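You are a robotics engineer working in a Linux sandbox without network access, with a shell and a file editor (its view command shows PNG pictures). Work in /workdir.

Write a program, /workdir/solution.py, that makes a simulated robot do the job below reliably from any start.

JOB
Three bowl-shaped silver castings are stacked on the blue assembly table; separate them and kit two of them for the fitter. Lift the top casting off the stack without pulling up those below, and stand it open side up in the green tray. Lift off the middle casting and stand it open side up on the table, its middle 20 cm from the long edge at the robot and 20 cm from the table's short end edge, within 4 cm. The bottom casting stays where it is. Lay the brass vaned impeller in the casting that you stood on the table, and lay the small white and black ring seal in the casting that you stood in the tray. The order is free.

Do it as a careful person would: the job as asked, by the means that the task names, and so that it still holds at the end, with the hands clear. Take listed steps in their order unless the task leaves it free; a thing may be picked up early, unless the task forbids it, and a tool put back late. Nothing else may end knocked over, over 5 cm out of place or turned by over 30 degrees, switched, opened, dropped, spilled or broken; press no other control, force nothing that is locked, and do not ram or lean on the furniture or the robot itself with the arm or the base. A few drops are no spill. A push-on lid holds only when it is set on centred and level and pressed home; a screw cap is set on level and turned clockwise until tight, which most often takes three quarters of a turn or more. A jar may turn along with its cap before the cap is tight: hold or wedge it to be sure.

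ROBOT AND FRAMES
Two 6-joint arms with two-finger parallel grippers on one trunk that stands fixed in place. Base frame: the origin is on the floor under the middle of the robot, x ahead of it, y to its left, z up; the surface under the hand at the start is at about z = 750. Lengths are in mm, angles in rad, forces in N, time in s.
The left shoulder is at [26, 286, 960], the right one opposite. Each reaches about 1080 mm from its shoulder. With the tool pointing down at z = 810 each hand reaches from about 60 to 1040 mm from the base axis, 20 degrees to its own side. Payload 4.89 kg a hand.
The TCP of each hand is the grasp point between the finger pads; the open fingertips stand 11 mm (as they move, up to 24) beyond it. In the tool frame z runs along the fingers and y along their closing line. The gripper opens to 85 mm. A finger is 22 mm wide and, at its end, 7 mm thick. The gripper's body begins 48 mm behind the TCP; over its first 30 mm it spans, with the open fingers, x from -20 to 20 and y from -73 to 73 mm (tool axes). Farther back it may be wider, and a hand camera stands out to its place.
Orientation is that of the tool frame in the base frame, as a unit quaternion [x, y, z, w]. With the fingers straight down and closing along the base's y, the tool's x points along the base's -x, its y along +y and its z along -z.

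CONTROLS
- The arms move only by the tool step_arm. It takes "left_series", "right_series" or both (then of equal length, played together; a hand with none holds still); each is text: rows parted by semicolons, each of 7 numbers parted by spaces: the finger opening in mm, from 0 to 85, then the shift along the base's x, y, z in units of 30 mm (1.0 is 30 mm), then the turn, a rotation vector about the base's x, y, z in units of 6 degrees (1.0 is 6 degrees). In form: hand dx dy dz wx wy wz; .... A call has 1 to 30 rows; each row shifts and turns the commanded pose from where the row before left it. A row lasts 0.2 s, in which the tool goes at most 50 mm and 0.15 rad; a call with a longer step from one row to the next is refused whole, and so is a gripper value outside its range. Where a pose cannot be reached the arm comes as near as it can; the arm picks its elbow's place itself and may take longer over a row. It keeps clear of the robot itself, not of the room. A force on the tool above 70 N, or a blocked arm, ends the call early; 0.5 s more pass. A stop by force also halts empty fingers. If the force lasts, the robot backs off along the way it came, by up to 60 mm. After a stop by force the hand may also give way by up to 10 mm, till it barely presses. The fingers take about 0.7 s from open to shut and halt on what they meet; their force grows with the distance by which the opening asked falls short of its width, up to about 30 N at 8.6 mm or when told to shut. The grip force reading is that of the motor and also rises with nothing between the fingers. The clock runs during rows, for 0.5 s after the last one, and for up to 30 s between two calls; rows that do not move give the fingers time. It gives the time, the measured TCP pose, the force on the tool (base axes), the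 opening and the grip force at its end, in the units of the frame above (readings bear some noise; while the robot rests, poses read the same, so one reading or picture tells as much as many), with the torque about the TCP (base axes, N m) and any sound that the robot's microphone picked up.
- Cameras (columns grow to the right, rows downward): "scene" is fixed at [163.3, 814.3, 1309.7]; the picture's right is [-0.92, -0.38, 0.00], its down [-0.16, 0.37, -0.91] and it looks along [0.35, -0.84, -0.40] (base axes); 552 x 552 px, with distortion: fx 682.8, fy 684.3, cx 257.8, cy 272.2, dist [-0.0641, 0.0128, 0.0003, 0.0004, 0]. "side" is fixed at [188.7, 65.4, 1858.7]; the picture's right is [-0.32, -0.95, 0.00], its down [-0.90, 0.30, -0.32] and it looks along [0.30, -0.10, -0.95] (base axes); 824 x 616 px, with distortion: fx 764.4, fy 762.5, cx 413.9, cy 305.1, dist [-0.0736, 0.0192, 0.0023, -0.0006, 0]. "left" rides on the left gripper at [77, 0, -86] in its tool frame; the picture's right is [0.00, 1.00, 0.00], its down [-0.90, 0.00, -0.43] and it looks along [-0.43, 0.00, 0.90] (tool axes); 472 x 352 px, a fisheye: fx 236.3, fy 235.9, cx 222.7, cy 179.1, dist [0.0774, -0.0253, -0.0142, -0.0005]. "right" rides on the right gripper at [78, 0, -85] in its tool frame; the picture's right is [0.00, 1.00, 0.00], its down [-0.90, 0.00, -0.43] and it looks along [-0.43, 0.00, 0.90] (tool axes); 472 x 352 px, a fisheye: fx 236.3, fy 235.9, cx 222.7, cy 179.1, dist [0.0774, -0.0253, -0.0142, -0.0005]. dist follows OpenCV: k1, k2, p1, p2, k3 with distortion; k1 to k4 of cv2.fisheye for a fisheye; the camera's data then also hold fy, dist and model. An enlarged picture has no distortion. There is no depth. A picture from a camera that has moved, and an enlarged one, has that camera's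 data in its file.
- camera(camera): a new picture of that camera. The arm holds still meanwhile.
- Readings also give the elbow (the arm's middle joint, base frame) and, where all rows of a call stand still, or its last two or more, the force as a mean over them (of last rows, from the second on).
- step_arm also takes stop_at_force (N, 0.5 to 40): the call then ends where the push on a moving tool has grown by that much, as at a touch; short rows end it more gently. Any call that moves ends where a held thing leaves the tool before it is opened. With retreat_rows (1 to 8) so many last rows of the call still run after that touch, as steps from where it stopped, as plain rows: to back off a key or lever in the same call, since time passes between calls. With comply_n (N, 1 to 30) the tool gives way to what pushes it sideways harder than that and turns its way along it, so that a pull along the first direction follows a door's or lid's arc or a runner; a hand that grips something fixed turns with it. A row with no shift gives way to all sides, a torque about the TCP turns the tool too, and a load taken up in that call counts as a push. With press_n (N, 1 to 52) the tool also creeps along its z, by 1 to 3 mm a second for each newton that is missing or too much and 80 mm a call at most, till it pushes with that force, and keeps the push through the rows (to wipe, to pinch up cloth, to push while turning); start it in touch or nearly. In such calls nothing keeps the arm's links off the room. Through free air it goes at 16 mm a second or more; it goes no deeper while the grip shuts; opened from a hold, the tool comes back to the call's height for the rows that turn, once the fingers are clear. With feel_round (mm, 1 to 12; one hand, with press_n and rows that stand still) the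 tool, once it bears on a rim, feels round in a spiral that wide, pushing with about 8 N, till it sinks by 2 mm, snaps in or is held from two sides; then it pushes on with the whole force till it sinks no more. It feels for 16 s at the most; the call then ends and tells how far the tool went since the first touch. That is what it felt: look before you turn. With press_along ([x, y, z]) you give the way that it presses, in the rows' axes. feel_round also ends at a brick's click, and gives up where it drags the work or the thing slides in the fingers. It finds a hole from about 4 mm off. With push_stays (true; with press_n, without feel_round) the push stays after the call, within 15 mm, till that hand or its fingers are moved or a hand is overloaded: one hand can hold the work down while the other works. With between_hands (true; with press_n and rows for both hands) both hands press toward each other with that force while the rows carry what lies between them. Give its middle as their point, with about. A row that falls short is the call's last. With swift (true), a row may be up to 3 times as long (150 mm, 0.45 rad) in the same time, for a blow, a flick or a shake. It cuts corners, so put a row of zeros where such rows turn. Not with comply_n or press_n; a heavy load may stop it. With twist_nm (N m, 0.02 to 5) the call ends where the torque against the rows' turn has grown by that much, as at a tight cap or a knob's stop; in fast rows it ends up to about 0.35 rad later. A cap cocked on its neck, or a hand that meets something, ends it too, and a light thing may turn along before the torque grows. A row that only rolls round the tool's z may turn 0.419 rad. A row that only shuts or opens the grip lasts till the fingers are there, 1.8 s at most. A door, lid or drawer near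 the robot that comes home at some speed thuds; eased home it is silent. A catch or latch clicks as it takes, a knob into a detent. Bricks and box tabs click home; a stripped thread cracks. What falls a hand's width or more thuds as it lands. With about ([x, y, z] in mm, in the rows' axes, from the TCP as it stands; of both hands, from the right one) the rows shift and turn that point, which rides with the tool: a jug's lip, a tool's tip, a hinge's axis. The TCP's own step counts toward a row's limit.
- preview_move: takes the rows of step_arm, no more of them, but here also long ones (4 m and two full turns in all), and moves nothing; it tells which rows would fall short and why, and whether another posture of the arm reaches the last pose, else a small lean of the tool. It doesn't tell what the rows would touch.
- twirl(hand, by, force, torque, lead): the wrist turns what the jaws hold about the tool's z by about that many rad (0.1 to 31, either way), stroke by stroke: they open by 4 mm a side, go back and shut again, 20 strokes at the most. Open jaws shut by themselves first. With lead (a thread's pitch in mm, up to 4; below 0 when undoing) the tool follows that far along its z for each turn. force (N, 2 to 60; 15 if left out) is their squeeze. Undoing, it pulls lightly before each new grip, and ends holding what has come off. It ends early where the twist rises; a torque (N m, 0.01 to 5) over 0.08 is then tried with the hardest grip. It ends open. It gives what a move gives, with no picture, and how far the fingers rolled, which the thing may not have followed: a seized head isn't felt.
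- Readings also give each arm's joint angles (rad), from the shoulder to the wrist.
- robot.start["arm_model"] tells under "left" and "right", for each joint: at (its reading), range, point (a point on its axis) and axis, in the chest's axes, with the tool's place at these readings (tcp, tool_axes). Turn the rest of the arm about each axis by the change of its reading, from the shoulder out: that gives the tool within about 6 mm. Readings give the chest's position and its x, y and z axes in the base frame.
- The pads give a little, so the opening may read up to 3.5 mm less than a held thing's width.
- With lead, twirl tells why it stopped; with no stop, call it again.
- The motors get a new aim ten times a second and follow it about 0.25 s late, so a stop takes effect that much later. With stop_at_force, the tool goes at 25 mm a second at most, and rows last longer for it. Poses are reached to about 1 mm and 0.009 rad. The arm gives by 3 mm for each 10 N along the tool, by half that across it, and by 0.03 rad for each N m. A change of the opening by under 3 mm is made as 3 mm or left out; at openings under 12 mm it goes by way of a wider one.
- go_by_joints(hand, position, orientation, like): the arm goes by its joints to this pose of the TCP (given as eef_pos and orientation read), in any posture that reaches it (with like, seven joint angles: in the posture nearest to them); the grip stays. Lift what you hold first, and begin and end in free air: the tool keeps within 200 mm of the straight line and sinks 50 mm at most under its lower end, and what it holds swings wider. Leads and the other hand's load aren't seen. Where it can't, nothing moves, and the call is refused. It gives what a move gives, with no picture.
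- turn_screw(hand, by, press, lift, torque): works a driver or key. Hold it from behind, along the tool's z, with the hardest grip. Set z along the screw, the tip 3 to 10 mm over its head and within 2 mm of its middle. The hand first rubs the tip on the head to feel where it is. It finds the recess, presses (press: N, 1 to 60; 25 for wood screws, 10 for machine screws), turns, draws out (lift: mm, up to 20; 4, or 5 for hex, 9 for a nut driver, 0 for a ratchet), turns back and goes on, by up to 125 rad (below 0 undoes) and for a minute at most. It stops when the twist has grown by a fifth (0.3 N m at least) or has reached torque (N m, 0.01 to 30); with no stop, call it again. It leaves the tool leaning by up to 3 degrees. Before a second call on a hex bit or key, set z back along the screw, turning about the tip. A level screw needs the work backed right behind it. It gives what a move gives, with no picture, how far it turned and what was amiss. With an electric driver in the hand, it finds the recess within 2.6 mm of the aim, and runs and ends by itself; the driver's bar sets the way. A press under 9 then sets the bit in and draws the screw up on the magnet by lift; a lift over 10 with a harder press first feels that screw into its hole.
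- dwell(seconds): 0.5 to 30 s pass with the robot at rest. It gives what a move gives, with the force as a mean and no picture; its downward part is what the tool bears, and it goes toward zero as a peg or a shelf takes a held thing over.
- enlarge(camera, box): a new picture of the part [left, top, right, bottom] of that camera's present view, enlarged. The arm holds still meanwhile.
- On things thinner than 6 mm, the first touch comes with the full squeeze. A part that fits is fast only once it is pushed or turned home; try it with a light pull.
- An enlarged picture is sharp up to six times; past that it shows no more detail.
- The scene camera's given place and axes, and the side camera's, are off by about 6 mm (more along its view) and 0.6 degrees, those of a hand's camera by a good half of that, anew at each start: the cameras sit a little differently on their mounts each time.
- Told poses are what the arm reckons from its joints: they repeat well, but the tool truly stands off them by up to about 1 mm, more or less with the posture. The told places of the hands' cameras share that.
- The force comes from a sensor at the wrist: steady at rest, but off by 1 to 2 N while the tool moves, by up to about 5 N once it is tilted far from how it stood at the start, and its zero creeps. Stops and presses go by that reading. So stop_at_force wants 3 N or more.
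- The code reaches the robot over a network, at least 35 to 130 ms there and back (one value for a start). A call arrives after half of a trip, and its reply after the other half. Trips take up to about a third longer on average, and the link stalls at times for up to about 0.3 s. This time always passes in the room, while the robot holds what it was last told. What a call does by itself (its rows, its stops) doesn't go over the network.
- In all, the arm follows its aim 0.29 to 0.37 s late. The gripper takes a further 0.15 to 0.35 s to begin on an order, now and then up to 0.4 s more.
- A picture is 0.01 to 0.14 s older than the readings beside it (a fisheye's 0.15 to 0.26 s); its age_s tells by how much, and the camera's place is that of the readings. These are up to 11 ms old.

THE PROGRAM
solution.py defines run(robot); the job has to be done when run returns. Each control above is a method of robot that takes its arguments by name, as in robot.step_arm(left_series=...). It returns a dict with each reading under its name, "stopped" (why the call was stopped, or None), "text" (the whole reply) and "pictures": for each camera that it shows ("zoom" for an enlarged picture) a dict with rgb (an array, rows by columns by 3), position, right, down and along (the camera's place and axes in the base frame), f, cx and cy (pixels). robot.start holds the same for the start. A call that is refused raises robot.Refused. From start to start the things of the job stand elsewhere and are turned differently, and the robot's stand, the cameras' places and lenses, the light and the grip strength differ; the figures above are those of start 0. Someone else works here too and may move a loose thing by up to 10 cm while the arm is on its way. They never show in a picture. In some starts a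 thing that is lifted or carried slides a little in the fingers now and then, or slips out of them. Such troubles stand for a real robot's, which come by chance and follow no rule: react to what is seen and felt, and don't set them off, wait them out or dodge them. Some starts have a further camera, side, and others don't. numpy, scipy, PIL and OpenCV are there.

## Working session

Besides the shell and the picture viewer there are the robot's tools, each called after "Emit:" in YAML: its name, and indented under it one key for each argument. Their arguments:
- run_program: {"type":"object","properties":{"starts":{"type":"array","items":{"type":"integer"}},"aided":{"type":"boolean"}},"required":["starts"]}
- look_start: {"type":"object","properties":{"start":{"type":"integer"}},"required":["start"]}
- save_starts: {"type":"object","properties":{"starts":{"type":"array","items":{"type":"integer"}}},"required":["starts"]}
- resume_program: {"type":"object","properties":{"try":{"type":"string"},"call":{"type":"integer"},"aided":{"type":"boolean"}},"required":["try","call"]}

Start 0 reads:
time: 0.0
left_eef_pos: [536.8, 162.4, 1109.7]
left_orientation: [0.0, 1.0, 0.0, 0.0]
left_contact_force: [0.0, 0.0, 0.0]
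left_torque: [0.0, 0.0, 0.0]
left_finger_gap: 85.3
left_gripper_force: 0.1
left_joint angles: [0.246, 0.08, 0.0, 1.573, 1.653, 1.571, 0.246]
left_elbow: [91.1, 405.1, 1383.8]
right_eef_pos: [451.3, -332.1, 1165.7]
right_orientation: [0.0, 1.0, 0.0, 0.0]
right_contact_force: [0.0, 0.0, 0.0]
right_torque: [0.0, 0.0, 0.0]
right_finger_gap: 85.3
right_gripper_force: 0.1
right_joint angles: [-0.119, -0.267, 0.0, 1.74, 1.473, 1.571, -0.12]
right_elbow: [-50.2, -400.1, 1370.0]
chest position: [-0.0, -0.3, 959.8]
chest axes: [[1.0, 0.0, 0.0], [0.0, 1.0, 0.0], [0.0, 0.0, 1.0]]
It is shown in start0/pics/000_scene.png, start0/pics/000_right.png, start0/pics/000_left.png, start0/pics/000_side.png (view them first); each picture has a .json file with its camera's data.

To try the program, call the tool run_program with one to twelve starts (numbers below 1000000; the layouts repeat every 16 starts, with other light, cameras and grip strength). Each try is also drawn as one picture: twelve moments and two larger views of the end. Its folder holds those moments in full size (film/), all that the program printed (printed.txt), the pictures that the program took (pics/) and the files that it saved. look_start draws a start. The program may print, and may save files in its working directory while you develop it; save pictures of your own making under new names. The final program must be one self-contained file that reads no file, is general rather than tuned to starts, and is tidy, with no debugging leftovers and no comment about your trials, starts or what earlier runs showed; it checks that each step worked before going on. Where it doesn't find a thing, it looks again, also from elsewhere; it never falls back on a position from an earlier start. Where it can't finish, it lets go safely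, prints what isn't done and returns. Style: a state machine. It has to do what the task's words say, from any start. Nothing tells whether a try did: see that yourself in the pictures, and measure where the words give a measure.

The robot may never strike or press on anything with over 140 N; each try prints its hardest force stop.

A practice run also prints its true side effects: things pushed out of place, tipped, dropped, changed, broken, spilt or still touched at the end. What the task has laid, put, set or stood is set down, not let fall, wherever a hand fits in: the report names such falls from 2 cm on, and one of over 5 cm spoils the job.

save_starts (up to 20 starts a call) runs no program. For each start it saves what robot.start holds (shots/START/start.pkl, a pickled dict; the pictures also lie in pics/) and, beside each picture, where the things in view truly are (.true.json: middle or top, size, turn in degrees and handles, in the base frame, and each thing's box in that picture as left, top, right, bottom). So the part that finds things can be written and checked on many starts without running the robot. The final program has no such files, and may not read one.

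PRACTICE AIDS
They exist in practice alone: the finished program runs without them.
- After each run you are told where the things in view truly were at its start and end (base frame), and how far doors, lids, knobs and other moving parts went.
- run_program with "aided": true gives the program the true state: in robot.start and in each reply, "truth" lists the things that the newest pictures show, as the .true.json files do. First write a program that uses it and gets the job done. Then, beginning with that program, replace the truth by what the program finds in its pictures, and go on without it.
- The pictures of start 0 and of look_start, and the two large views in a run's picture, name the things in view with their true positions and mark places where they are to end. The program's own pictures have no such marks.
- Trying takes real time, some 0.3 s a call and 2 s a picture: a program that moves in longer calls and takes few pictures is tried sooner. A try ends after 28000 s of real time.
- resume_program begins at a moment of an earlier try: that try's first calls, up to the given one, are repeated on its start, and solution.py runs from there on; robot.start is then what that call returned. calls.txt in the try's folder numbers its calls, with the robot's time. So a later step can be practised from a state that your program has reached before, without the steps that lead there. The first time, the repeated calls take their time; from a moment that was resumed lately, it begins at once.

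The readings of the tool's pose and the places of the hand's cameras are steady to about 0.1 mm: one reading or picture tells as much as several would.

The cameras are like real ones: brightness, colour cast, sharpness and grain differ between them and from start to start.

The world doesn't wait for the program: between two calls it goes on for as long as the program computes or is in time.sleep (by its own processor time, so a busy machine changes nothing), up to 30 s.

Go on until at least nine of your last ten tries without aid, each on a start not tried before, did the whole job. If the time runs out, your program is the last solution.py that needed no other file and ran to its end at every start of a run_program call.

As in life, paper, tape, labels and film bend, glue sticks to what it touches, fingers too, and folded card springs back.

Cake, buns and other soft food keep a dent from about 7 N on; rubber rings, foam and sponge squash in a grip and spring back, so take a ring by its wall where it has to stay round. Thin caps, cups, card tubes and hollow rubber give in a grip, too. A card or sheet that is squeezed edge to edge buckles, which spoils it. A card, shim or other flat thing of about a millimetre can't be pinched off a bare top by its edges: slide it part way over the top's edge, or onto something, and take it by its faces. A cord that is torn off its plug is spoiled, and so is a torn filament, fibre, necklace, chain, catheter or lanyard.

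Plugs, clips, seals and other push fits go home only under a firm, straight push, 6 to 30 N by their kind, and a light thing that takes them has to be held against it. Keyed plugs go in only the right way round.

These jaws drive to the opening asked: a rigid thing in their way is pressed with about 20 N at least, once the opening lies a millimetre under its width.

```bash
cd /workdir; ls -laR . | head -50; cat start0/pics/*.json; nproc; free -g; python3 -c "import cv2, scipy, numpy; print(cv2.__version__, scipy.__version__, numpy.__version__)"
```

```text
.:
total 16
drwxr-xr-x  4 agent agent 4096 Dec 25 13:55 .
drwxr-xr-x 22 root  root  4096 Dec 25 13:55 ..
drwxr-xr-x  2 agent agent 4096 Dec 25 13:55 pics
drwxr-xr-x  3 agent agent 4096 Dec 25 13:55 start0

./pics:
total 8
drwxr-xr-x 2 agent agent 4096 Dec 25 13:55 .
drwxr-xr-x 4 agent agent 4096 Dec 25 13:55 ..

./start0:
total 12
drwxr-xr-x 3 agent agent 4096 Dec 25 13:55 .
drwxr-xr-x 4 agent agent 4096 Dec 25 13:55 ..
drwxr-xr-x 2 agent agent 4096 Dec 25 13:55 pics

./start0/pics:
total 1660
drwxr-xr-x 2 agent agent   4096 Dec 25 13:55 .
drwxr-xr-x 3 agent agent   4096 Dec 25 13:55 ..
-rw-r--r-- 1 agent agent    266 Jan  1  1970 000_left.json
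-rw-r--r-- 1 agent agent 227254 Jan  1  1970 000_left.png
-rw-r--r-- 1 agent agent    271 Jan  1  1970 000_right.json
-rw-r--r-- 1 agent agent 226112 Jan  1  1970 000_right.png
-rw-r--r-- 1 agent agent    275 Jan  1  1970 000_scene.json
-rw-r--r-- 1 agent agent 460662 Jan  1  1970 000_scene.png
-rw-r--r-- 1 agent agent    275 Jan  1  1970 000_side.json
-rw-r--r-- 1 agent agent 751706 Jan  1  1970 000_side.png
{"position": [460.3, 162.6, 1196.1], "right": [-0.0003, 1.0, 0.0004], "down": [0.9018, 0.0, 0.432], "along": [0.432, 0.0005, -0.9018], "f": 236.3, "cx": 222.7, "cy": 179.1, "fy": 235.9, "dist": [0.0774, -0.0253, -0.0142, -0.0005], "model": "fisheye", "age_s": 0.245}{"position": [372.3, -331.4, 1251.4], "right": [-0.0003, 1.0, 0.0014], "down": [0.9024, -0.0004, 0.431], "along": [0.431, 0.0014, -0.9024], "f": 236.3, "cx": 222.7, "cy": 179.1, "fy": 235.9, "dist": [0.0774, -0.0253, -0.0142, -0.0005], "model": "fisheye", "age_s": 0.182}{"position": [163.3, 814.3, 1309.7], "right": [-0.9231, -0.3845, 0.0], "down": [-0.1553, 0.3727, -0.9149], "along": [0.3518, -0.8445, -0.4038], "f": 682.8, "cx": 257.8, "cy": 272.2, "fy": 684.3, "dist": [-0.0641, 0.0128, 0.0003, 0.0004, 0], "model": "radial", "age_s": 0.124}{"position": [188.7, 65.4, 1858.7], "right": [-0.3165, -0.9486, 0.0], "down": [-0.8988, 0.2999, -0.3196], "along": [0.3032, -0.1012, -0.9475], "f": 764.4, "cx": 413.9, "cy": 305.1, "fy": 762.5, "dist": [-0.0736, 0.0192, 0.0023, -0.0006, 0], "model": "radial", "age_s": 0.083}2
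               total        used        free      shared  buff/cache   available
Mem:               3           0           3           0           0           3
Swap:              0           0           0
4.12.0 1.16.1 2.3.5
```

View /workdir/start0/pics/000_scene.png

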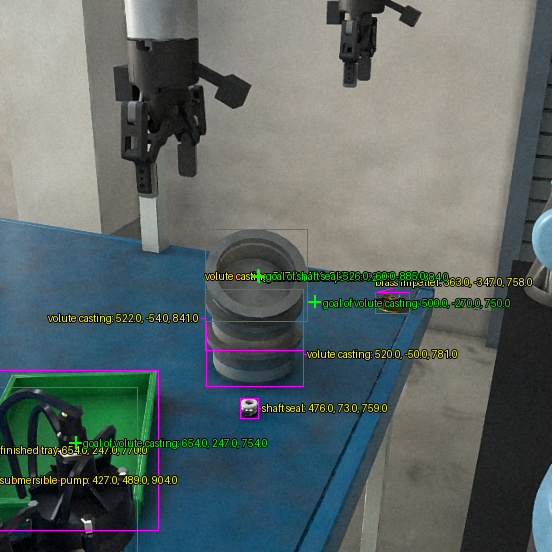

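View /workdir/start0/pics/000_side.png

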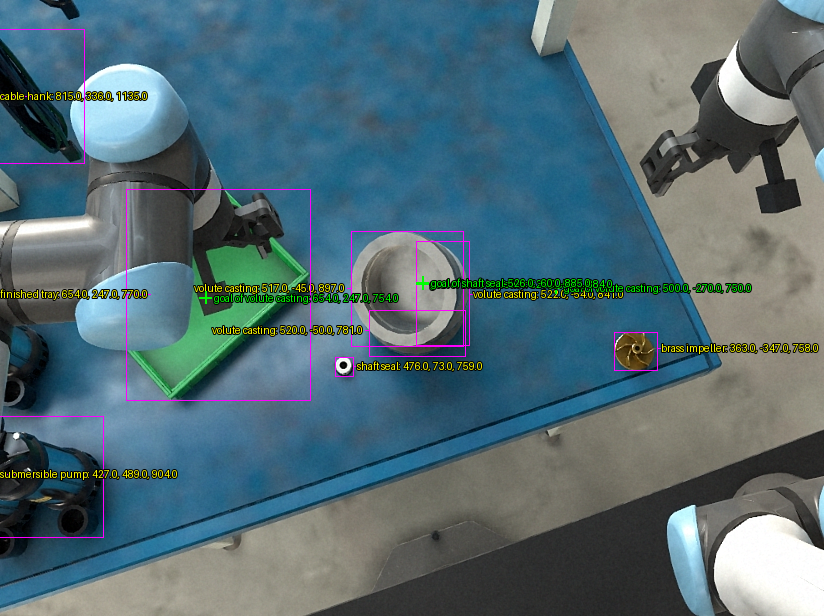

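View /workdir/start0/pics/000_left.png

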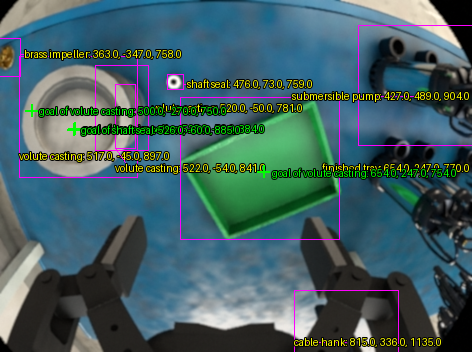

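View /workdir/start0/pics/000_right.png

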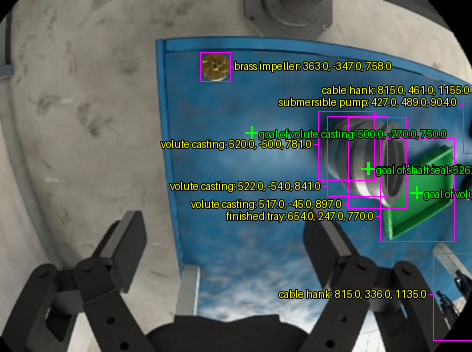

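Emit:
save_starts:
  starts: [0,1,2,3,4,5,6,7,8,9,10,11,12,13,14,15]

```text
shots/0: start.pkl, pics/000_scene.true.json, pics/000_right.true.json, pics/000_left.true.json, pics/000_side.true.json
shots/1: start.pkl, pics/000_scene.true.json, pics/000_right.true.json, pics/000_left.true.json, pics/000_side.true.json
shots/2: start.pkl, pics/000_scene.true.json, pics/000_right.true.json, pics/000_left.true.json, pics/000_side.true.json
shots/3: start.pkl, pics/000_scene.true.json, pics/000_right.true.json, pics/000_left.true.json, pics/000_side.true.json
shots/4: start.pkl, pics/000_scene.true.json, pics/000_right.true.json, pics/000_left.true.json, pics/000_side.true.json
shots/5: start.pkl, pics/000_scene.true.json, pics/000_right.true.json, pics/000_left.true.json, pics/000_side.true.json
shots/6: start.pkl, pics/000_scene.true.json, pics/000_right.true.json, pics/000_left.true.json, pics/000_side.true.json
shots/7: start.pkl, pics/000_scene.true.json, pics/000_right.true.json, pics/000_left.true.json, pics/000_side.true.json
shots/8: start.pkl, pics/000_scene.true.json, pics/000_right.true.json, pics/000_left.true.json, pics/000_side.true.json
shots/9: start.pkl, pics/000_scene.true.json, pics/000_right.true.json, pics/000_left.true.json, pics/000_side.true.json
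shots/10: start.pkl, pics/000_scene.true.json, pics/000_right.true.json, pics/000_left.true.json, pics/000_side.true.json
shots/11: start.pkl, pics/000_scene.true.json, pics/000_right.true.json, pics/000_left.true.json, pics/000_side.true.json
shots/12: start.pkl, pics/000_scene.true.json, pics/000_right.true.json, pics/000_left.true.json, pics/000_side.true.json
shots/13: start.pkl, pics/000_scene.true.json, pics/000_right.true.json, pics/000_left.true.json, pics/000_side.true.json
shots/14: start.pkl, pics/000_scene.true.json, pics/000_right.true.json, pics/000_left.true.json, pics/000_side.true.json
shots/15: start.pkl, pics/000_scene.true.json, pics/000_right.true.json, pics/000_left.true.json, pics/000_side.true.json
```

```bash
cd /workdir; ls shots/0 shots/0/pics; cat shots/0/pics/000_side.true.json; echo; python3 -c "
import pickle, numpy as np
s=pickle.load(open('shots/0/start.pkl','rb'))
for k,v in s.items():
    if k=='pictures':
        for c,p in v.items(): print(c,{a:(b if a!='rgb' else b.shape) for a,b in p.items()})
    else: print(k,repr(v))
"
```

```text
shots/0:
pics
start.pkl

shots/0/pics:
000_left.json
000_left.png
000_left.true.json
000_right.json
000_right.png
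000_right.true.json
000_scene.json
000_scene.png
000_scene.true.json
000_side.json
000_side.png
000_side.true.json
{"time_s": 0.0, "things": [{"name": "volute casting", "centre": [517.0, -45.0, 897.0], "size": [150.0, 150.0, 62.0], "yaw": -96.0, "tilt": 36, "foot_top_z": [812.0, 983.0], "box": [351, 231, 463, 346]}, {"name": "finished tray", "top": [654.0, 247.0, 754.0], "size": [248.0, 188.0], "yaw": 116.0}, {"name": "volute casting", "centre": [522.0, -54.0, 841.0], "size": [150.0, 150.0, 62.0], "yaw": -90.0, "tilt": 11, "foot_top_z": [791.0, 891.0], "box": [416, 241, 469, 345]}, {"name": "brass impeller", "centre": [363.0, -347.0, 758.0], "size": [60.0, 60.0, 16.0], "yaw": 146.0, "tilt": 0, "foot_top_z": [750.0, 765.0], "box": [614, 332, 657, 370]}, {"name": "shaft seal", "centre": [476.0, 73.0, 759.0], "size": [26.0, 26.0, 18.0], "yaw": 120.0, "tilt": 0, "foot_top_z": [750.0, 768.0], "box": [335, 357, 353, 376]}, {"name": "cable hank", "centre": [815.0, 336.0, 1135.0], "size": [40.0, 68.0, 319.0], "yaw": -90.0, "tilt": 0, "foot_top_z": [976.0, 1295.0], "box": [-9, 29, 84, 163]}, {"name": "finished tray", "centre": [654.0, 247.0, 770.0], "size": [260.0, 200.0, 40.0], "yaw": 116.0, "tilt": 0, "foot_top_z": [750.0, 790.0], "box": [126, 189, 310, 400]}, {"name": "volute casting", "centre": [520.0, -50.0, 781.0], "size": [150.0, 150.0, 62.0], "yaw": -90.0, "tilt": 0, "foot_top_z": [750.0, 812.0], "box": [369, 310, 465, 356]}, {"name": "cable hank", "centre": [815.0, 461.0, 1155.0], "size": [56.0, 68.0, 279.0], "yaw": -90.0, "tilt": 0, "foot_top_z": [1016.0, 1295.0]}, {"name": "submersible pump", "centre": [427.0, 489.0, 904.0], "size": [86.0, 141.0, 308.0], "yaw": -84.0, "tilt": 0, "foot_top_z": [750.0, 1058.0], "box": [-9, 416, 103, 537]}]}
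stopped None
text 'time: 0.0\nleft_eef_pos: [536.8, 162.4, 1109.7]\nleft_orientation: [0.0, 1.0, 0.0, 0.0]\nleft_contact_force: [0.0, 0.0, 0.0]\nleft_torque: [0.0, 0.0, 0.0]\nleft_finger_gap: 85.3\nleft_gripper_force: 0.1\nleft_joint angles: [0.246, 0.08, 0.0, 1.573, 1.653, 1.571, 0.246]\nleft_elbow: [91.1, 405.1, 1383.8]\nright_eef_pos: [451.3, -332.1, 1165.7]\nright_orientation: [0.0, 1.0, 0.0, 0.0]\nright_contact_force: [0.0, 0.0, 0.0]\nright_torque: [0.0, 0.0, 0.0]\nright_finger_gap: 85.3\nright_gripper_force: 0.1\nright_joint angles: [-0.119, -0.267, 0.0, 1.74, 1.473, 1.571, -0.12]\nright_elbow: [-50.2, -400.1, 1370.0]\nchest position: [-0.0, -0.3, 959.8]\nchest axes: [[1.0, 0.0, 0.0], [0.0, 1.0, 0.0], [0.0, 0.0, 1.0]]'
time 0.0
left_eef_pos [536.8, 162.4, 1109.7]
left_orientation [0.0, 1.0, 0.0, 0.0]
left_contact_force [0.0, 0.0, 0.0]
left_torque [0.0, 0.0, 0.0]
left_finger_gap 85.3
left_gripper_force 0.1
left_joint angles [0.246, 0.08, 0.0, 1.573, 1.653, 1.571, 0.246]
left_elbow [91.1, 405.1, 1383.8]
right_eef_pos [451.3, -332.1, 1165.7]
right_orientation [0.0, 1.0, 0.0, 0.0]
right_contact_force [0.0, 0.0, 0.0]
right_torque [0.0, 0.0, 0.0]
right_finger_gap 85.3
right_gripper_force 0.1
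right_joint angles [-0.119, -0.267, 0.0, 1.74, 1.473, 1.571, -0.12]
right_elbow [-50.2, -400.1, 1370.0]
chest position [-0.0, -0.3, 959.8]
chest axes [[1.0, 0.0, 0.0], [0.0, 1.0, 0.0], [0.0, 0.0, 1.0]]
scene {'position': array([ 163.3,  814.3, 1309.7]), 'right': array([-0.9231, -0.3845,  0.    ]), 'down': array([-0.1553,  0.3727, -0.9149]), 'along': array([ 0.3518, -0.8445, -0.4038]), 'f': 682.8, 'cx': 257.8, 'cy': 272.2, 'fy': 684.3, 'dist': array([-0.0641,  0.0128,  0.0003,  0.0004,  0.    ]), 'model': 'radial', 'age_s': 0.124, 'rgb': (552, 552, 3)}
right {'position': array([ 372.3, -331.4, 1251.4]), 'right': array([-3.0e-04,  1.0e+00,  1.4e-03]), 'down': array([ 9.024e-01, -4.000e-04,  4.310e-01]), 'along': array([ 0.431 ,  0.0014, -0.9024]), 'f': 236.3, 'cx': 222.7, 'cy': 179.1, 'fy': 235.9, 'dist': array([ 0.0774, -0.0253, -0.0142, -0.0005]), 'model': 'fisheye', 'age_s': 0.182, 'rgb': (352, 472, 3)}
left {'position': array([ 460.3,  162.6, 1196.1]), 'right': array([-3.e-04,  1.e+00,  4.e-04]), 'down': array([0.9018, 0.    , 0.432 ]), 'along': array([ 4.320e-01,  5.000e-04, -9.018e-01]), 'f': 236.3, 'cx': 222.7, 'cy': 179.1, 'fy': 235.9, 'dist': array([ 0.0774, -0.0253, -0.0142, -0.0005]), 'model': 'fisheye', 'age_s': 0.245, 'rgb': (352, 472, 3)}
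side {'position': array([ 188.7,   65.4, 1858.7]), 'right': array([-0.3165, -0.9486,  0.    ]), 'down': array([-0.8988,  0.2999, -0.3196]), 'along': array([ 0.3032, -0.1012, -0.9475]), 'f': 764.4, 'cx': 413.9, 'cy': 305.1, 'fy': 762.5, 'dist': array([-0.0736,  0.0192,  0.0023, -0.0006,  0.    ]), 'model': 'radial', 'age_s': 0.083, 'rgb': (616, 824, 3)}
arm_model {'left': {'at': [0.24539, 0.08063, 0.0, 1.57184, 1.65283, 1.57062, 0.24609], 'range': [[-2.96706, 2.96706], [-1.65806, 1.95477], [0.0, 0.0], [0.03491, 2.86234], [-1.15192, 4.76475], [-2.96706, 2.96706], [-3.05433, 3.05433]], 'point': [[60.0, 420.0, 0.0], [26.5, 286.1, 0.0], [26.5, 286.1, 0.0], [91.5, 404.9, 423.6], [470.5, 309.9, 391.7], [439.6, 186.8, 391.7], [536.6, 162.4, 291.7]], 'axis': [[0.0, 0.0, -1.0], [0.243, 0.97, 0.0], [0.0, 0.0, 0.0], [0.243, 0.97, 0.0], [-0.243, -0.97, 0.0], [0.97, -0.243, 0.0004], [-0.0003, 0.0003, 1.0]], 'slides': [False, False, False, False, False, False, False], 'tcp': [536.7, 162.4, 149.7], 'tool_axes': [[-1.0, -0.0006, -0.0003], [-0.0006, 1.0, -0.0003], [0.0003, -0.0003, -1.0]]}, 'right': {'at': [-0.11938, -0.26669, 0.0, 1.74044, 1.47306, 1.57062, -0.1199], 'range': [[-2.96706, 2.96706], [-1.65806, 1.95477], [0.0, 0.0], [0.03491, 2.86234], [-1.15192, 4.76475], [-2.96706, 2.96706], [-3.05433, 3.05433]], 'point': [[60.0, -420.0, 0.0], [76.4, -283.0, 0.0], [76.4, -283.0, 0.0], [-50.4, -399.7, 410.0], [337.0, -446.2, 448.0], [352.1, -320.1, 448.0], [451.4, -332.0, 347.9]], 'axis': [[0.0, 0.0, 1.0], [0.1192, 0.9929, 0.0], [0.0, 0.0, 0.0], [0.1192, 0.9929, 0.0], [-0.1192, -0.9929, 0.0], [-0.9929, 0.1192, 0.0007], [-0.0007, 0.0003, -1.0]], 'slides': [False, False, False, False, False, False, False], 'tcp': [451.3, -331.9, 205.9], 'tool_axes': [[-1.0, -0.0005, 0.0007], [-0.0005, 1.0, 0.0003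], [-0.0007, 0.0003, -1.0]]}}
```

```bash
cd /workdir; mkdir -p tools; cat > tools/truth.py <<'E'
import json,glob,pickle,sys
def truth(s):
    out=[]
    for f in sorted(glob.glob(f'/workdir/shots/{s}/pics/*.true.json')):
        for t in json.load(open(f))['things']:
            t={k:v for k,v in t.items() if k!='box'}
            if t not in out: out.append(t)
    return out
if __name__=='__main__':
  for s in map(int,sys.argv[1:]):
    st=pickle.load(open(f'/workdir/shots/{s}/start.pkl','rb'))
    print('==',s,st['left_eef_pos'],st['right_eef_pos'],st['chest position'],list(st['pictures']), st['pictures']['scene']['position'])
    for t in sorted(truth(s),key=lambda t:(t['name'],t.get('centre',[0,0,0])[2])):
        if 'centre' in t: print('  ',t['name'],t['centre'],t['size'],t['yaw'],t['tilt'],t['foot_top_z'])
E
python3 tools/truth.py $(seq 0 15)
```

```text
== 0 [536.8, 162.4, 1109.7] [451.3, -332.1, 1165.7] [-0.0, -0.3, 959.8] ['scene', 'right', 'left', 'side'] [ 163.3  814.3 1309.7]
   brass impeller [363.0, -347.0, 758.0] [60.0, 60.0, 16.0] 146.0 0 [750.0, 765.0]
   cable hank [815.0, 336.0, 1135.0] [40.0, 68.0, 319.0] -90.0 0 [976.0, 1295.0]
   cable hank [815.0, 461.0, 1155.0] [56.0, 68.0, 279.0] -90.0 0 [1016.0, 1295.0]
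   finished tray [654.0, 247.0, 770.0] [260.0, 200.0, 40.0] 116.0 0 [750.0, 790.0]
   shaft seal [476.0, 73.0, 759.0] [26.0, 26.0, 18.0] 120.0 0 [750.0, 768.0]
   submersible pump [427.0, 489.0, 904.0] [86.0, 141.0, 308.0] -84.0 0 [750.0, 1058.0]
   volute casting [520.0, -50.0, 781.0] [150.0, 150.0, 62.0] -90.0 0 [750.0, 812.0]
   volute casting [522.0, -54.0, 841.0] [150.0, 150.0, 62.0] -90.0 11 [791.0, 891.0]
   volute casting [517.0, -45.0, 897.0] [150.0, 150.0, 62.0] -96.0 36 [812.0, 983.0]
== 1 [597.2, 201.8, 1140.7] [521.1, -206.5, 1141.5] [0.1, -0.2, 960.0] ['scene', 'right', 'left', 'side'] [  34.3 1159.2 1493.5]
   brass impeller [293.0, 4.0, 758.0] [60.0, 60.0, 16.0] 47.0 0 [750.0, 765.0]
   cable hank [765.0, 386.0, 1135.0] [40.0, 68.0, 319.0] -90.0 0 [976.0, 1295.0]
   cable hank [995.0, 350.0, 1135.0] [56.0, 68.0, 319.0] -90.0 0 [976.0, 1295.0]
   cable hank [765.0, 511.0, 1155.0] [56.0, 68.0, 279.0] -90.0 0 [1016.0, 1295.0]
   finished tray [584.0, 284.0, 770.0] [260.0, 200.0, 40.0] 83.0 0 [750.0, 790.0]
   shaft seal [364.0, 83.0, 759.0] [26.0, 26.0, 18.0] -17.0 0 [750.0, 768.0]
   volute casting [470.0, 0.0, 781.0] [150.0, 150.0, 62.0] -90.0 0 [750.0, 812.0]
   volute casting [472.0, -4.0, 841.0] [150.0, 150.0, 62.0] -90.0 11 [791.0, 891.0]
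   volute casting [467.0, 5.0, 897.0] [150.0, 150.0, 62.0] -96.0 36 [812.0, 983.0]
== 2 [584.7, 245.5, 1098.0] [504.0, -246.1, 1145.7] [0.3, 0.1, 960.1] ['scene', 'right', 'left', 'side'] [ 150.4  741.8 1124.1]
   brass impeller [365.0, 93.0, 758.0] [60.0, 60.0, 16.0] 78.0 0 [750.0, 765.0]
   cable hank [815.0, 336.0, 1135.0] [40.0, 68.0, 319.0] -90.0 0 [976.0, 1295.0]
   cable hank [815.0, 461.0, 1155.0] [56.0, 68.0, 279.0] -90.0 0 [1016.0, 1295.0]
   cable hank [815.0, 586.0, 1175.0] [40.0, 68.0, 239.0] -90.0 0 [1056.0, 1295.0]
   finished tray [739.0, 153.0, 770.0] [260.0, 200.0, 40.0] 79.0 0 [750.0, 790.0]
   shaft seal [341.0, -11.0, 759.0] [26.0, 26.0, 18.0] -90.0 0 [750.0, 768.0]
   submersible pump [429.0, 583.0, 890.0] [86.0, 141.0, 280.0] -94.0 0 [750.0, 1030.0]
   submersible pump [427.0, 489.0, 904.0] [86.0, 141.0, 308.0] -84.0 0 [750.0, 1058.0]
   submersible pump [633.0, 532.0, 921.0] [86.0, 144.0, 343.0] -96.0 0 [750.0, 1093.0]
   volute casting [520.0, -50.0, 781.0] [150.0, 150.0, 62.0] -90.0 0 [750.0, 812.0]
   volute casting [522.0, -54.0, 841.0] [150.0, 150.0, 62.0] -90.0 11 [791.0, 891.0]
   volute casting [517.0, -45.0, 897.0] [150.0, 150.0, 62.0] -96.0 36 [812.0, 983.0]
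== 3 [588.6, 147.5, 1095.4] [496.3, -260.5, 1117.4] [0.0, 0.0, 960.3] ['scene', 'right', 'left', 'side'] [ 145.7 1142.2 1504.9]
   brass impeller [436.0, -126.0, 758.0] [60.0, 60.0, 16.0] 51.0 0 [750.0, 765.0]
   cable hank [865.0, 336.0, 1135.0] [40.0, 68.0, 319.0] -90.0 0 [976.0, 1295.0]
   cable hank [865.0, 461.0, 1155.0] [56.0, 68.0, 279.0] -90.0 0 [1016.0, 1295.0]
   finished tray [759.0, 299.0, 770.0] [260.0, 200.0, 40.0] -108.0 0 [750.0, 790.0]
   shaft seal [418.0, -48.0, 759.0] [26.0, 26.0, 18.0] 67.0 0 [750.0, 768.0]
   submersible pump [477.0, 489.0, 904.0] [86.0, 141.0, 308.0] -84.0 0 [750.0, 1058.0]
   volute casting [570.0, -50.0, 781.0] [150.0, 150.0, 62.0] -90.0 0 [750.0, 812.0]
   volute casting [572.0, -54.0, 841.0] [150.0, 150.0, 62.0] -90.0 11 [791.0, 891.0]
   volute casting [567.0, -45.0, 897.0] [150.0, 150.0, 62.0] -96.0 36 [812.0, 983.0]
== 4 [591.3, 194.2, 1082.3] [520.7, -207.9, 1182.3] [-0.1, -0.2, 960.0] ['scene', 'right', 'left', 'side'] [ 116.4  857.3 1372.7]
   brass impeller [406.0, -230.0, 758.0] [60.0, 60.0, 16.0] -4.0 0 [750.0, 765.0]
   cable hank [865.0, 386.0, 1135.0] [40.0, 68.0, 319.0] -90.0 0 [976.0, 1295.0]
   cable hank [865.0, 511.0, 1155.0] [56.0, 68.0, 279.0] -90.0 0 [1016.0, 1295.0]
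   finished tray [470.0, 286.0, 770.0] [260.0, 200.0, 40.0] -114.0 0 [750.0, 790.0]
   shaft seal [426.0, 2.0, 759.0] [26.0, 26.0, 18.0] -85.0 0 [750.0, 768.0]
   submersible pump [477.0, 539.0, 904.0] [86.0, 141.0, 308.0] -84.0 0 [750.0, 1058.0]
   volute casting [570.0, 0.0, 781.0] [150.0, 150.0, 62.0] -90.0 0 [750.0, 812.0]
   volute casting [572.0, -4.0, 841.0] [150.0, 150.0, 62.0] -90.0 11 [791.0, 891.0]
   volute casting [567.0, 5.0, 897.0] [150.0, 150.0, 62.0] -96.0 36 [812.0, 983.0]
== 5 [460.8, 319.3, 1182.3] [533.3, -172.5, 1106.1] [0.1, -0.0, 960.1] ['scene', 'right', 'left', 'side'] [ -18.   791.  1126.4]
   brass impeller [438.0, 66.0, 758.0] [60.0, 60.0, 16.0] 90.0 0 [750.0, 765.0]
   cable hank [865.0, 436.0, 1135.0] [40.0, 68.0, 319.0] -90.0 0 [976.0, 1295.0]
   shaft seal [418.0, 173.0, 759.0] [26.0, 26.0, 18.0] 99.0 0 [750.0, 768.0]
   submersible pump [477.0, 589.0, 904.0] [86.0, 141.0, 308.0] -84.0 0 [750.0, 1058.0]
   volute casting [570.0, 50.0, 781.0] [150.0, 150.0, 62.0] -90.0 0 [750.0, 812.0]
   volute casting [572.0, 46.0, 841.0] [150.0, 150.0, 62.0] -90.0 11 [791.0, 891.0]
   volute casting [567.0, 55.0, 897.0] [150.0, 150.0, 62.0] -96.0 36 [812.0, 983.0]
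== 6 [659.2, 346.6, 1088.8] [495.8, -261.8, 1139.7] [0.1, 0.0, 960.0] ['scene', 'right', 'left', 'side'] [1445.5 -252.4 1225.6]
   brass impeller [406.0, -204.0, 758.0] [60.0, 60.0, 16.0] -158.0 0 [750.0, 765.0]
   cable hank [865.0, 706.0, 1115.0] [40.0, 68.0, 359.0] -90.0 0 [936.0, 1295.0]
   cable hank [865.0, 386.0, 1135.0] [40.0, 68.0, 319.0] -90.0 0 [976.0, 1295.0]
   cable hank [865.0, 511.0, 1155.0] [56.0, 68.0, 279.0] -90.0 0 [1016.0, 1295.0]
   cable hank [865.0, 636.0, 1175.0] [40.0, 68.0, 239.0] -90.0 0 [1056.0, 1295.0]
   finished tray [734.0, 303.0, 770.0] [260.0, 200.0, 40.0] 128.0 0 [750.0, 790.0]
   shaft seal [490.0, 216.0, 759.0] [26.0, 26.0, 18.0] -23.0 0 [750.0, 768.0]
   submersible pump [479.0, 633.0, 890.0] [86.0, 141.0, 280.0] -94.0 0 [750.0, 1030.0]
   submersible pump [683.0, 680.0, 890.0] [86.0, 141.0, 280.0] -89.0 0 [750.0, 1030.0]
   submersible pump [477.0, 539.0, 904.0] [86.0, 141.0, 308.0] -84.0 0 [750.0, 1058.0]
   submersible pump [683.0, 582.0, 921.0] [86.0, 144.0, 343.0] -96.0 0 [750.0, 1093.0]
   volute casting [572.0, -4.0, 841.0] [150.0, 150.0, 62.0] -90.0 11 [791.0, 891.0]
   volute casting [567.0, 5.0, 897.0] [150.0, 150.0, 62.0] -96.0 36 [812.0, 983.0]
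== 7 [600.5, 282.3, 1149.4] [530.3, -180.8, 1182.3] [-0.1, -0.1, 959.9] ['scene', 'right', 'left', 'side'] [ 776.3 -821.3 1241.7]
   brass impeller [352.0, 8.0, 758.0] [60.0, 60.0, 16.0] 95.0 0 [750.0, 765.0]
   cable hank [815.0, 386.0, 1135.0] [40.0, 68.0, 319.0] -90.0 0 [976.0, 1295.0]
   cable hank [815.0, 511.0, 1155.0] [56.0, 68.0, 279.0] -90.0 0 [1016.0, 1295.0]
   cable hank [815.0, 636.0, 1175.0] [40.0, 68.0, 239.0] -90.0 0 [1056.0, 1295.0]
   finished tray [573.0, 300.0, 770.0] [260.0, 200.0, 40.0] 21.0 0 [750.0, 790.0]
   shaft seal [415.0, -48.0, 759.0] [26.0, 26.0, 18.0] -172.0 0 [750.0, 768.0]
   submersible pump [427.0, 539.0, 904.0] [86.0, 141.0, 308.0] -84.0 0 [750.0, 1058.0]
   submersible pump [633.0, 582.0, 921.0] [86.0, 144.0, 343.0] -96.0 0 [750.0, 1093.0]
   volute casting [520.0, 0.0, 781.0] [150.0, 150.0, 62.0] -90.0 0 [750.0, 812.0]
   volute casting [522.0, -4.0, 841.0] [150.0, 150.0, 62.0] -90.0 11 [791.0, 891.0]
   volute casting [517.0, 5.0, 897.0] [150.0, 150.0, 62.0] -96.0 36 [812.0, 983.0]
== 8 [523.7, 198.5, 1172.0] [583.2, -254.4, 1103.0] [0.0, -0.1, 960.0] ['scene', 'right', 'left', 'side'] [ -92.8 1098.1 1487.1]
   brass impeller [374.0, -226.0, 758.0] [60.0, 60.0, 16.0] 168.0 0 [750.0, 765.0]
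   cable hank [815.0, 386.0, 1135.0] [40.0, 68.0, 319.0] -90.0 0 [976.0, 1295.0]
   cable hank [815.0, 511.0, 1155.0] [56.0, 68.0, 279.0] -90.0 0 [1016.0, 1295.0]
   shaft seal [397.0, 39.0, 759.0] [26.0, 26.0, 18.0] -89.0 0 [750.0, 768.0]
   volute casting [520.0, 0.0, 781.0] [150.0, 150.0, 62.0] -90.0 0 [750.0, 812.0]
   volute casting [522.0, -4.0, 841.0] [150.0, 150.0, 62.0] -90.0 11 [791.0, 891.0]
   volute casting [517.0, 5.0, 897.0] [150.0, 150.0, 62.0] -96.0 36 [812.0, 983.0]
== 9 [547.0, 124.1, 1109.3] [508.5, -309.9, 1187.4] [-0.0, -0.1, 960.0] ['scene', 'right', 'left', 'side'] [  -3.9  811.1 1302.3]
   brass impeller [305.0, -180.0, 758.0] [60.0, 60.0, 16.0] 120.0 0 [750.0, 765.0]
   cable hank [765.0, 336.0, 1135.0] [40.0, 68.0, 319.0] -90.0 0 [976.0, 1295.0]
   cable hank [765.0, 461.0, 1155.0] [56.0, 68.0, 279.0] -90.0 0 [1016.0, 1295.0]
   finished tray [394.0, 236.0, 770.0] [260.0, 200.0, 40.0] 29.0 0 [750.0, 790.0]
   shaft seal [292.0, 2.0, 759.0] [26.0, 26.0, 18.0] 88.0 0 [750.0, 768.0]
   volute casting [470.0, -50.0, 781.0] [150.0, 150.0, 62.0] -90.0 0 [750.0, 812.0]
   volute casting [472.0, -54.0, 841.0] [150.0, 150.0, 62.0] -90.0 11 [791.0, 891.0]
   volute casting [467.0, -45.0, 897.0] [150.0, 150.0, 62.0] -96.0 36 [812.0, 983.0]
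== 10 [580.3, 241.3, 1087.1] [516.6, -217.7, 1166.8] [0.1, 0.1, 960.0] ['scene', 'right', 'left', 'side'] [ 120.1  786.9 1356.5]
   brass impeller [330.0, 51.0, 758.0] [60.0, 60.0, 16.0] -34.0 0 [750.0, 765.0]
   cable hank [765.0, 336.0, 1135.0] [40.0, 68.0, 319.0] -90.0 0 [976.0, 1295.0]
   cable hank [995.0, 300.0, 1135.0] [56.0, 68.0, 319.0] -90.0 0 [976.0, 1295.0]
   cable hank [765.0, 461.0, 1155.0] [56.0, 68.0, 279.0] -90.0 0 [1016.0, 1295.0]
   cable hank [765.0, 586.0, 1175.0] [40.0, 68.0, 239.0] -90.0 0 [1056.0, 1295.0]
   finished tray [512.0, 241.0, 770.0] [260.0, 200.0, 40.0] 169.0 0 [750.0, 790.0]
   shaft seal [327.0, 121.0, 759.0] [26.0, 26.0, 18.0] 179.0 0 [750.0, 768.0]
   submersible pump [377.0, 489.0, 904.0] [86.0, 141.0, 308.0] -84.0 0 [750.0, 1058.0]
   submersible pump [583.0, 532.0, 921.0] [86.0, 144.0, 343.0] -96.0 0 [750.0, 1093.0]
   volute casting [470.0, -50.0, 781.0] [150.0, 150.0, 62.0] -90.0 0 [750.0, 812.0]
   volute casting [472.0, -54.0, 841.0] [150.0, 150.0, 62.0] -90.0 11 [791.0, 891.0]
   volute casting [467.0, -45.0, 897.0] [150.0, 150.0, 62.0] -96.0 36 [812.0, 983.0]
== 11 [523.2, 201.2, 1191.7] [620.1, -320.1, 1148.1] [-0.0, -0.1, 960.0] ['scene', 'right', 'left', 'side'] [  25.9  572.3 1333.2]
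   brass impeller [415.0, -219.0, 758.0] [60.0, 60.0, 16.0] 24.0 0 [750.0, 765.0]
   cable hank [865.0, 386.0, 1135.0] [40.0, 68.0, 319.0] -90.0 0 [976.0, 1295.0]
   shaft seal [391.0, 162.0, 759.0] [26.0, 26.0, 18.0] -106.0 0 [750.0, 768.0]
   volute casting [572.0, -4.0, 841.0] [150.0, 150.0, 62.0] -90.0 11 [791.0, 891.0]
   volute casting [567.0, 5.0, 897.0] [150.0, 150.0, 62.0] -96.0 36 [812.0, 983.0]
== 12 [501.2, 250.7, 1165.4] [514.4, -223.4, 1085.7] [-0.1, 0.0, 960.0] ['scene', 'right', 'left', 'side'] [  64.   904.1 1196.7]
   brass impeller [411.0, 12.0, 758.0] [60.0, 60.0, 16.0] -26.0 0 [750.0, 765.0]
   cable hank [865.0, 436.0, 1135.0] [40.0, 68.0, 319.0] -90.0 0 [976.0, 1295.0]
   finished tray [628.0, 379.0, 770.0] [260.0, 200.0, 40.0] -12.0 0 [750.0, 790.0]
   shaft seal [444.0, -81.0, 759.0] [26.0, 26.0, 18.0] 86.0 0 [750.0, 768.0]
   volute casting [570.0, 50.0, 781.0] [150.0, 150.0, 62.0] -90.0 0 [750.0, 812.0]
   volute casting [572.0, 46.0, 841.0] [150.0, 150.0, 62.0] -90.0 11 [791.0, 891.0]
   volute casting [567.0, 55.0, 897.0] [150.0, 150.0, 62.0] -96.0 36 [812.0, 983.0]
== 13 [587.8, 133.6, 1102.8] [561.4, -310.9, 1144.3] [0.1, 0.2, 960.0] ['scene', 'right', 'left', 'side'] [ 310.9  747.6 1343.4]
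   brass impeller [425.0, -317.0, 758.0] [60.0, 60.0, 16.0] 95.0 0 [750.0, 765.0]
   cable hank [865.0, 336.0, 1135.0] [40.0, 68.0, 319.0] -90.0 0 [976.0, 1295.0]
   cable hank [865.0, 461.0, 1155.0] [56.0, 68.0, 279.0] -90.0 0 [1016.0, 1295.0]
   finished tray [769.0, 205.0, 770.0] [260.0, 200.0, 40.0] -165.0 0 [750.0, 790.0]
   shaft seal [410.0, -11.0, 759.0] [26.0, 26.0, 18.0] -170.0 0 [750.0, 768.0]
   submersible pump [477.0, 489.0, 904.0] [86.0, 141.0, 308.0] -84.0 0 [750.0, 1058.0]
   volute casting [570.0, -50.0, 781.0] [150.0, 150.0, 62.0] -90.0 0 [750.0, 812.0]
   volute casting [572.0, -54.0, 841.0] [150.0, 150.0, 62.0] -90.0 11 [791.0, 891.0]
   volute casting [567.0, -45.0, 897.0] [150.0, 150.0, 62.0] -96.0 36 [812.0, 983.0]
== 14 [509.6, 233.2, 1089.3] [598.8, -193.5, 1096.0] [-0.1, 0.1, 960.1] ['scene', 'right', 'left', 'side'] [ -41.2  729.5 1200.7]
   brass impeller [352.0, -156.0, 758.0] [60.0, 60.0, 16.0] -7.0 0 [750.0, 765.0]
   cable hank [815.0, 386.0, 1135.0] [40.0, 68.0, 319.0] -90.0 0 [976.0, 1295.0]
   cable hank [815.0, 511.0, 1155.0] [56.0, 68.0, 279.0] -90.0 0 [1016.0, 1295.0]
   finished tray [619.0, 244.0, 770.0] [260.0, 200.0, 40.0] 15.0 0 [750.0, 790.0]
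   shaft seal [363.0, 220.0, 759.0] [26.0, 26.0, 18.0] 129.0 0 [750.0, 768.0]
   submersible pump [427.0, 539.0, 904.0] [86.0, 141.0, 308.0] -84.0 0 [750.0, 1058.0]
   submersible pump [633.0, 582.0, 921.0] [86.0, 144.0, 343.0] -96.0 0 [750.0, 1093.0]
   volute casting [520.0, 0.0, 781.0] [150.0, 150.0, 62.0] -90.0 0 [750.0, 812.0]
   volute casting [522.0, -4.0, 841.0] [150.0, 150.0, 62.0] -90.0 11 [791.0, 891.0]
   volute casting [517.0, 5.0, 897.0] [150.0, 150.0, 62.0] -96.0 36 [812.0, 983.0]
== 15 [519.4, 210.3, 1159.6] [581.6, -253.8, 1101.3] [0.0, 0.0, 960.1] ['scene', 'right', 'left', 'side'] [2065.4 -508.5 1407.9]
   brass impeller [363.0, -264.0, 758.0] [60.0, 60.0, 16.0] -167.0 0 [750.0, 765.0]
   cable hank [815.0, 386.0, 1135.0] [40.0, 68.0, 319.0] -90.0 0 [976.0, 1295.0]
   cable hank [815.0, 511.0, 1155.0] [56.0, 68.0, 279.0] -90.0 0 [1016.0, 1295.0]
   finished tray [684.0, 328.0, 770.0] [260.0, 200.0, 40.0] -84.0 0 [750.0, 790.0]
   shaft seal [517.0, 129.0, 759.0] [26.0, 26.0, 18.0] 156.0 0 [750.0, 768.0]
   volute casting [520.0, 0.0, 781.0] [150.0, 150.0, 62.0] -90.0 0 [750.0, 812.0]
   volute casting [522.0, -4.0, 841.0] [150.0, 150.0, 62.0] -90.0 11 [791.0, 891.0]
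   volute casting [517.0, 5.0, 897.0] [150.0, 150.0, 62.0] -96.0 36 [812.0, 983.0]
```

```bash
cd /workdir; cat > tools/mont.py <<'E'
import sys, cv2, numpy as np
def mont(ims, cols, w=None, labels=None):
    H=max(i.shape[0] for i in ims); W=max(i.shape[1] for i in ims)
    rows=(len(ims)+cols-1)//cols
    M=np.zeros((rows*H,cols*W,3),np.uint8)
    for k,i in enumerate(ims):
        r,c=divmod(k,cols); M[r*H:r*H+i.shape[0],c*W:c*W+i.shape[1]]=i
        if labels: cv2.putText(M,str(labels[k]),(c*W+4,r*H+18),0,0.6,(0,255,255),2)
    if w and M.shape[1]!=w: M=cv2.resize(M,(w,int(M.shape[0]*w/M.shape[1])),interpolation=cv2.INTER_AREA)
    return M
if __name__=='__main__':
    out,cols,w=sys.argv[1],int(sys.argv[2]),int(sys.argv[3])
    fs=sys.argv[4:]
    cv2.imwrite(out,mont([cv2.imread(f) for f in fs],cols,w or None,[ '/'.join(f.replace('/pics','').split('/')[-2:])[:-4] for f in fs]))
E
mkdir -p v; python3 tools/mont.py v/a.png 4 1800 $(for s in $(seq 0 15); do echo shots/$s/pics/000_scene.png; done);  python3 tools/mont.py v/b.png 4 1900 $(for s in $(seq 0 15); do echo shots/$s/pics/000_side.png; done)
```

```text
(no output)
```

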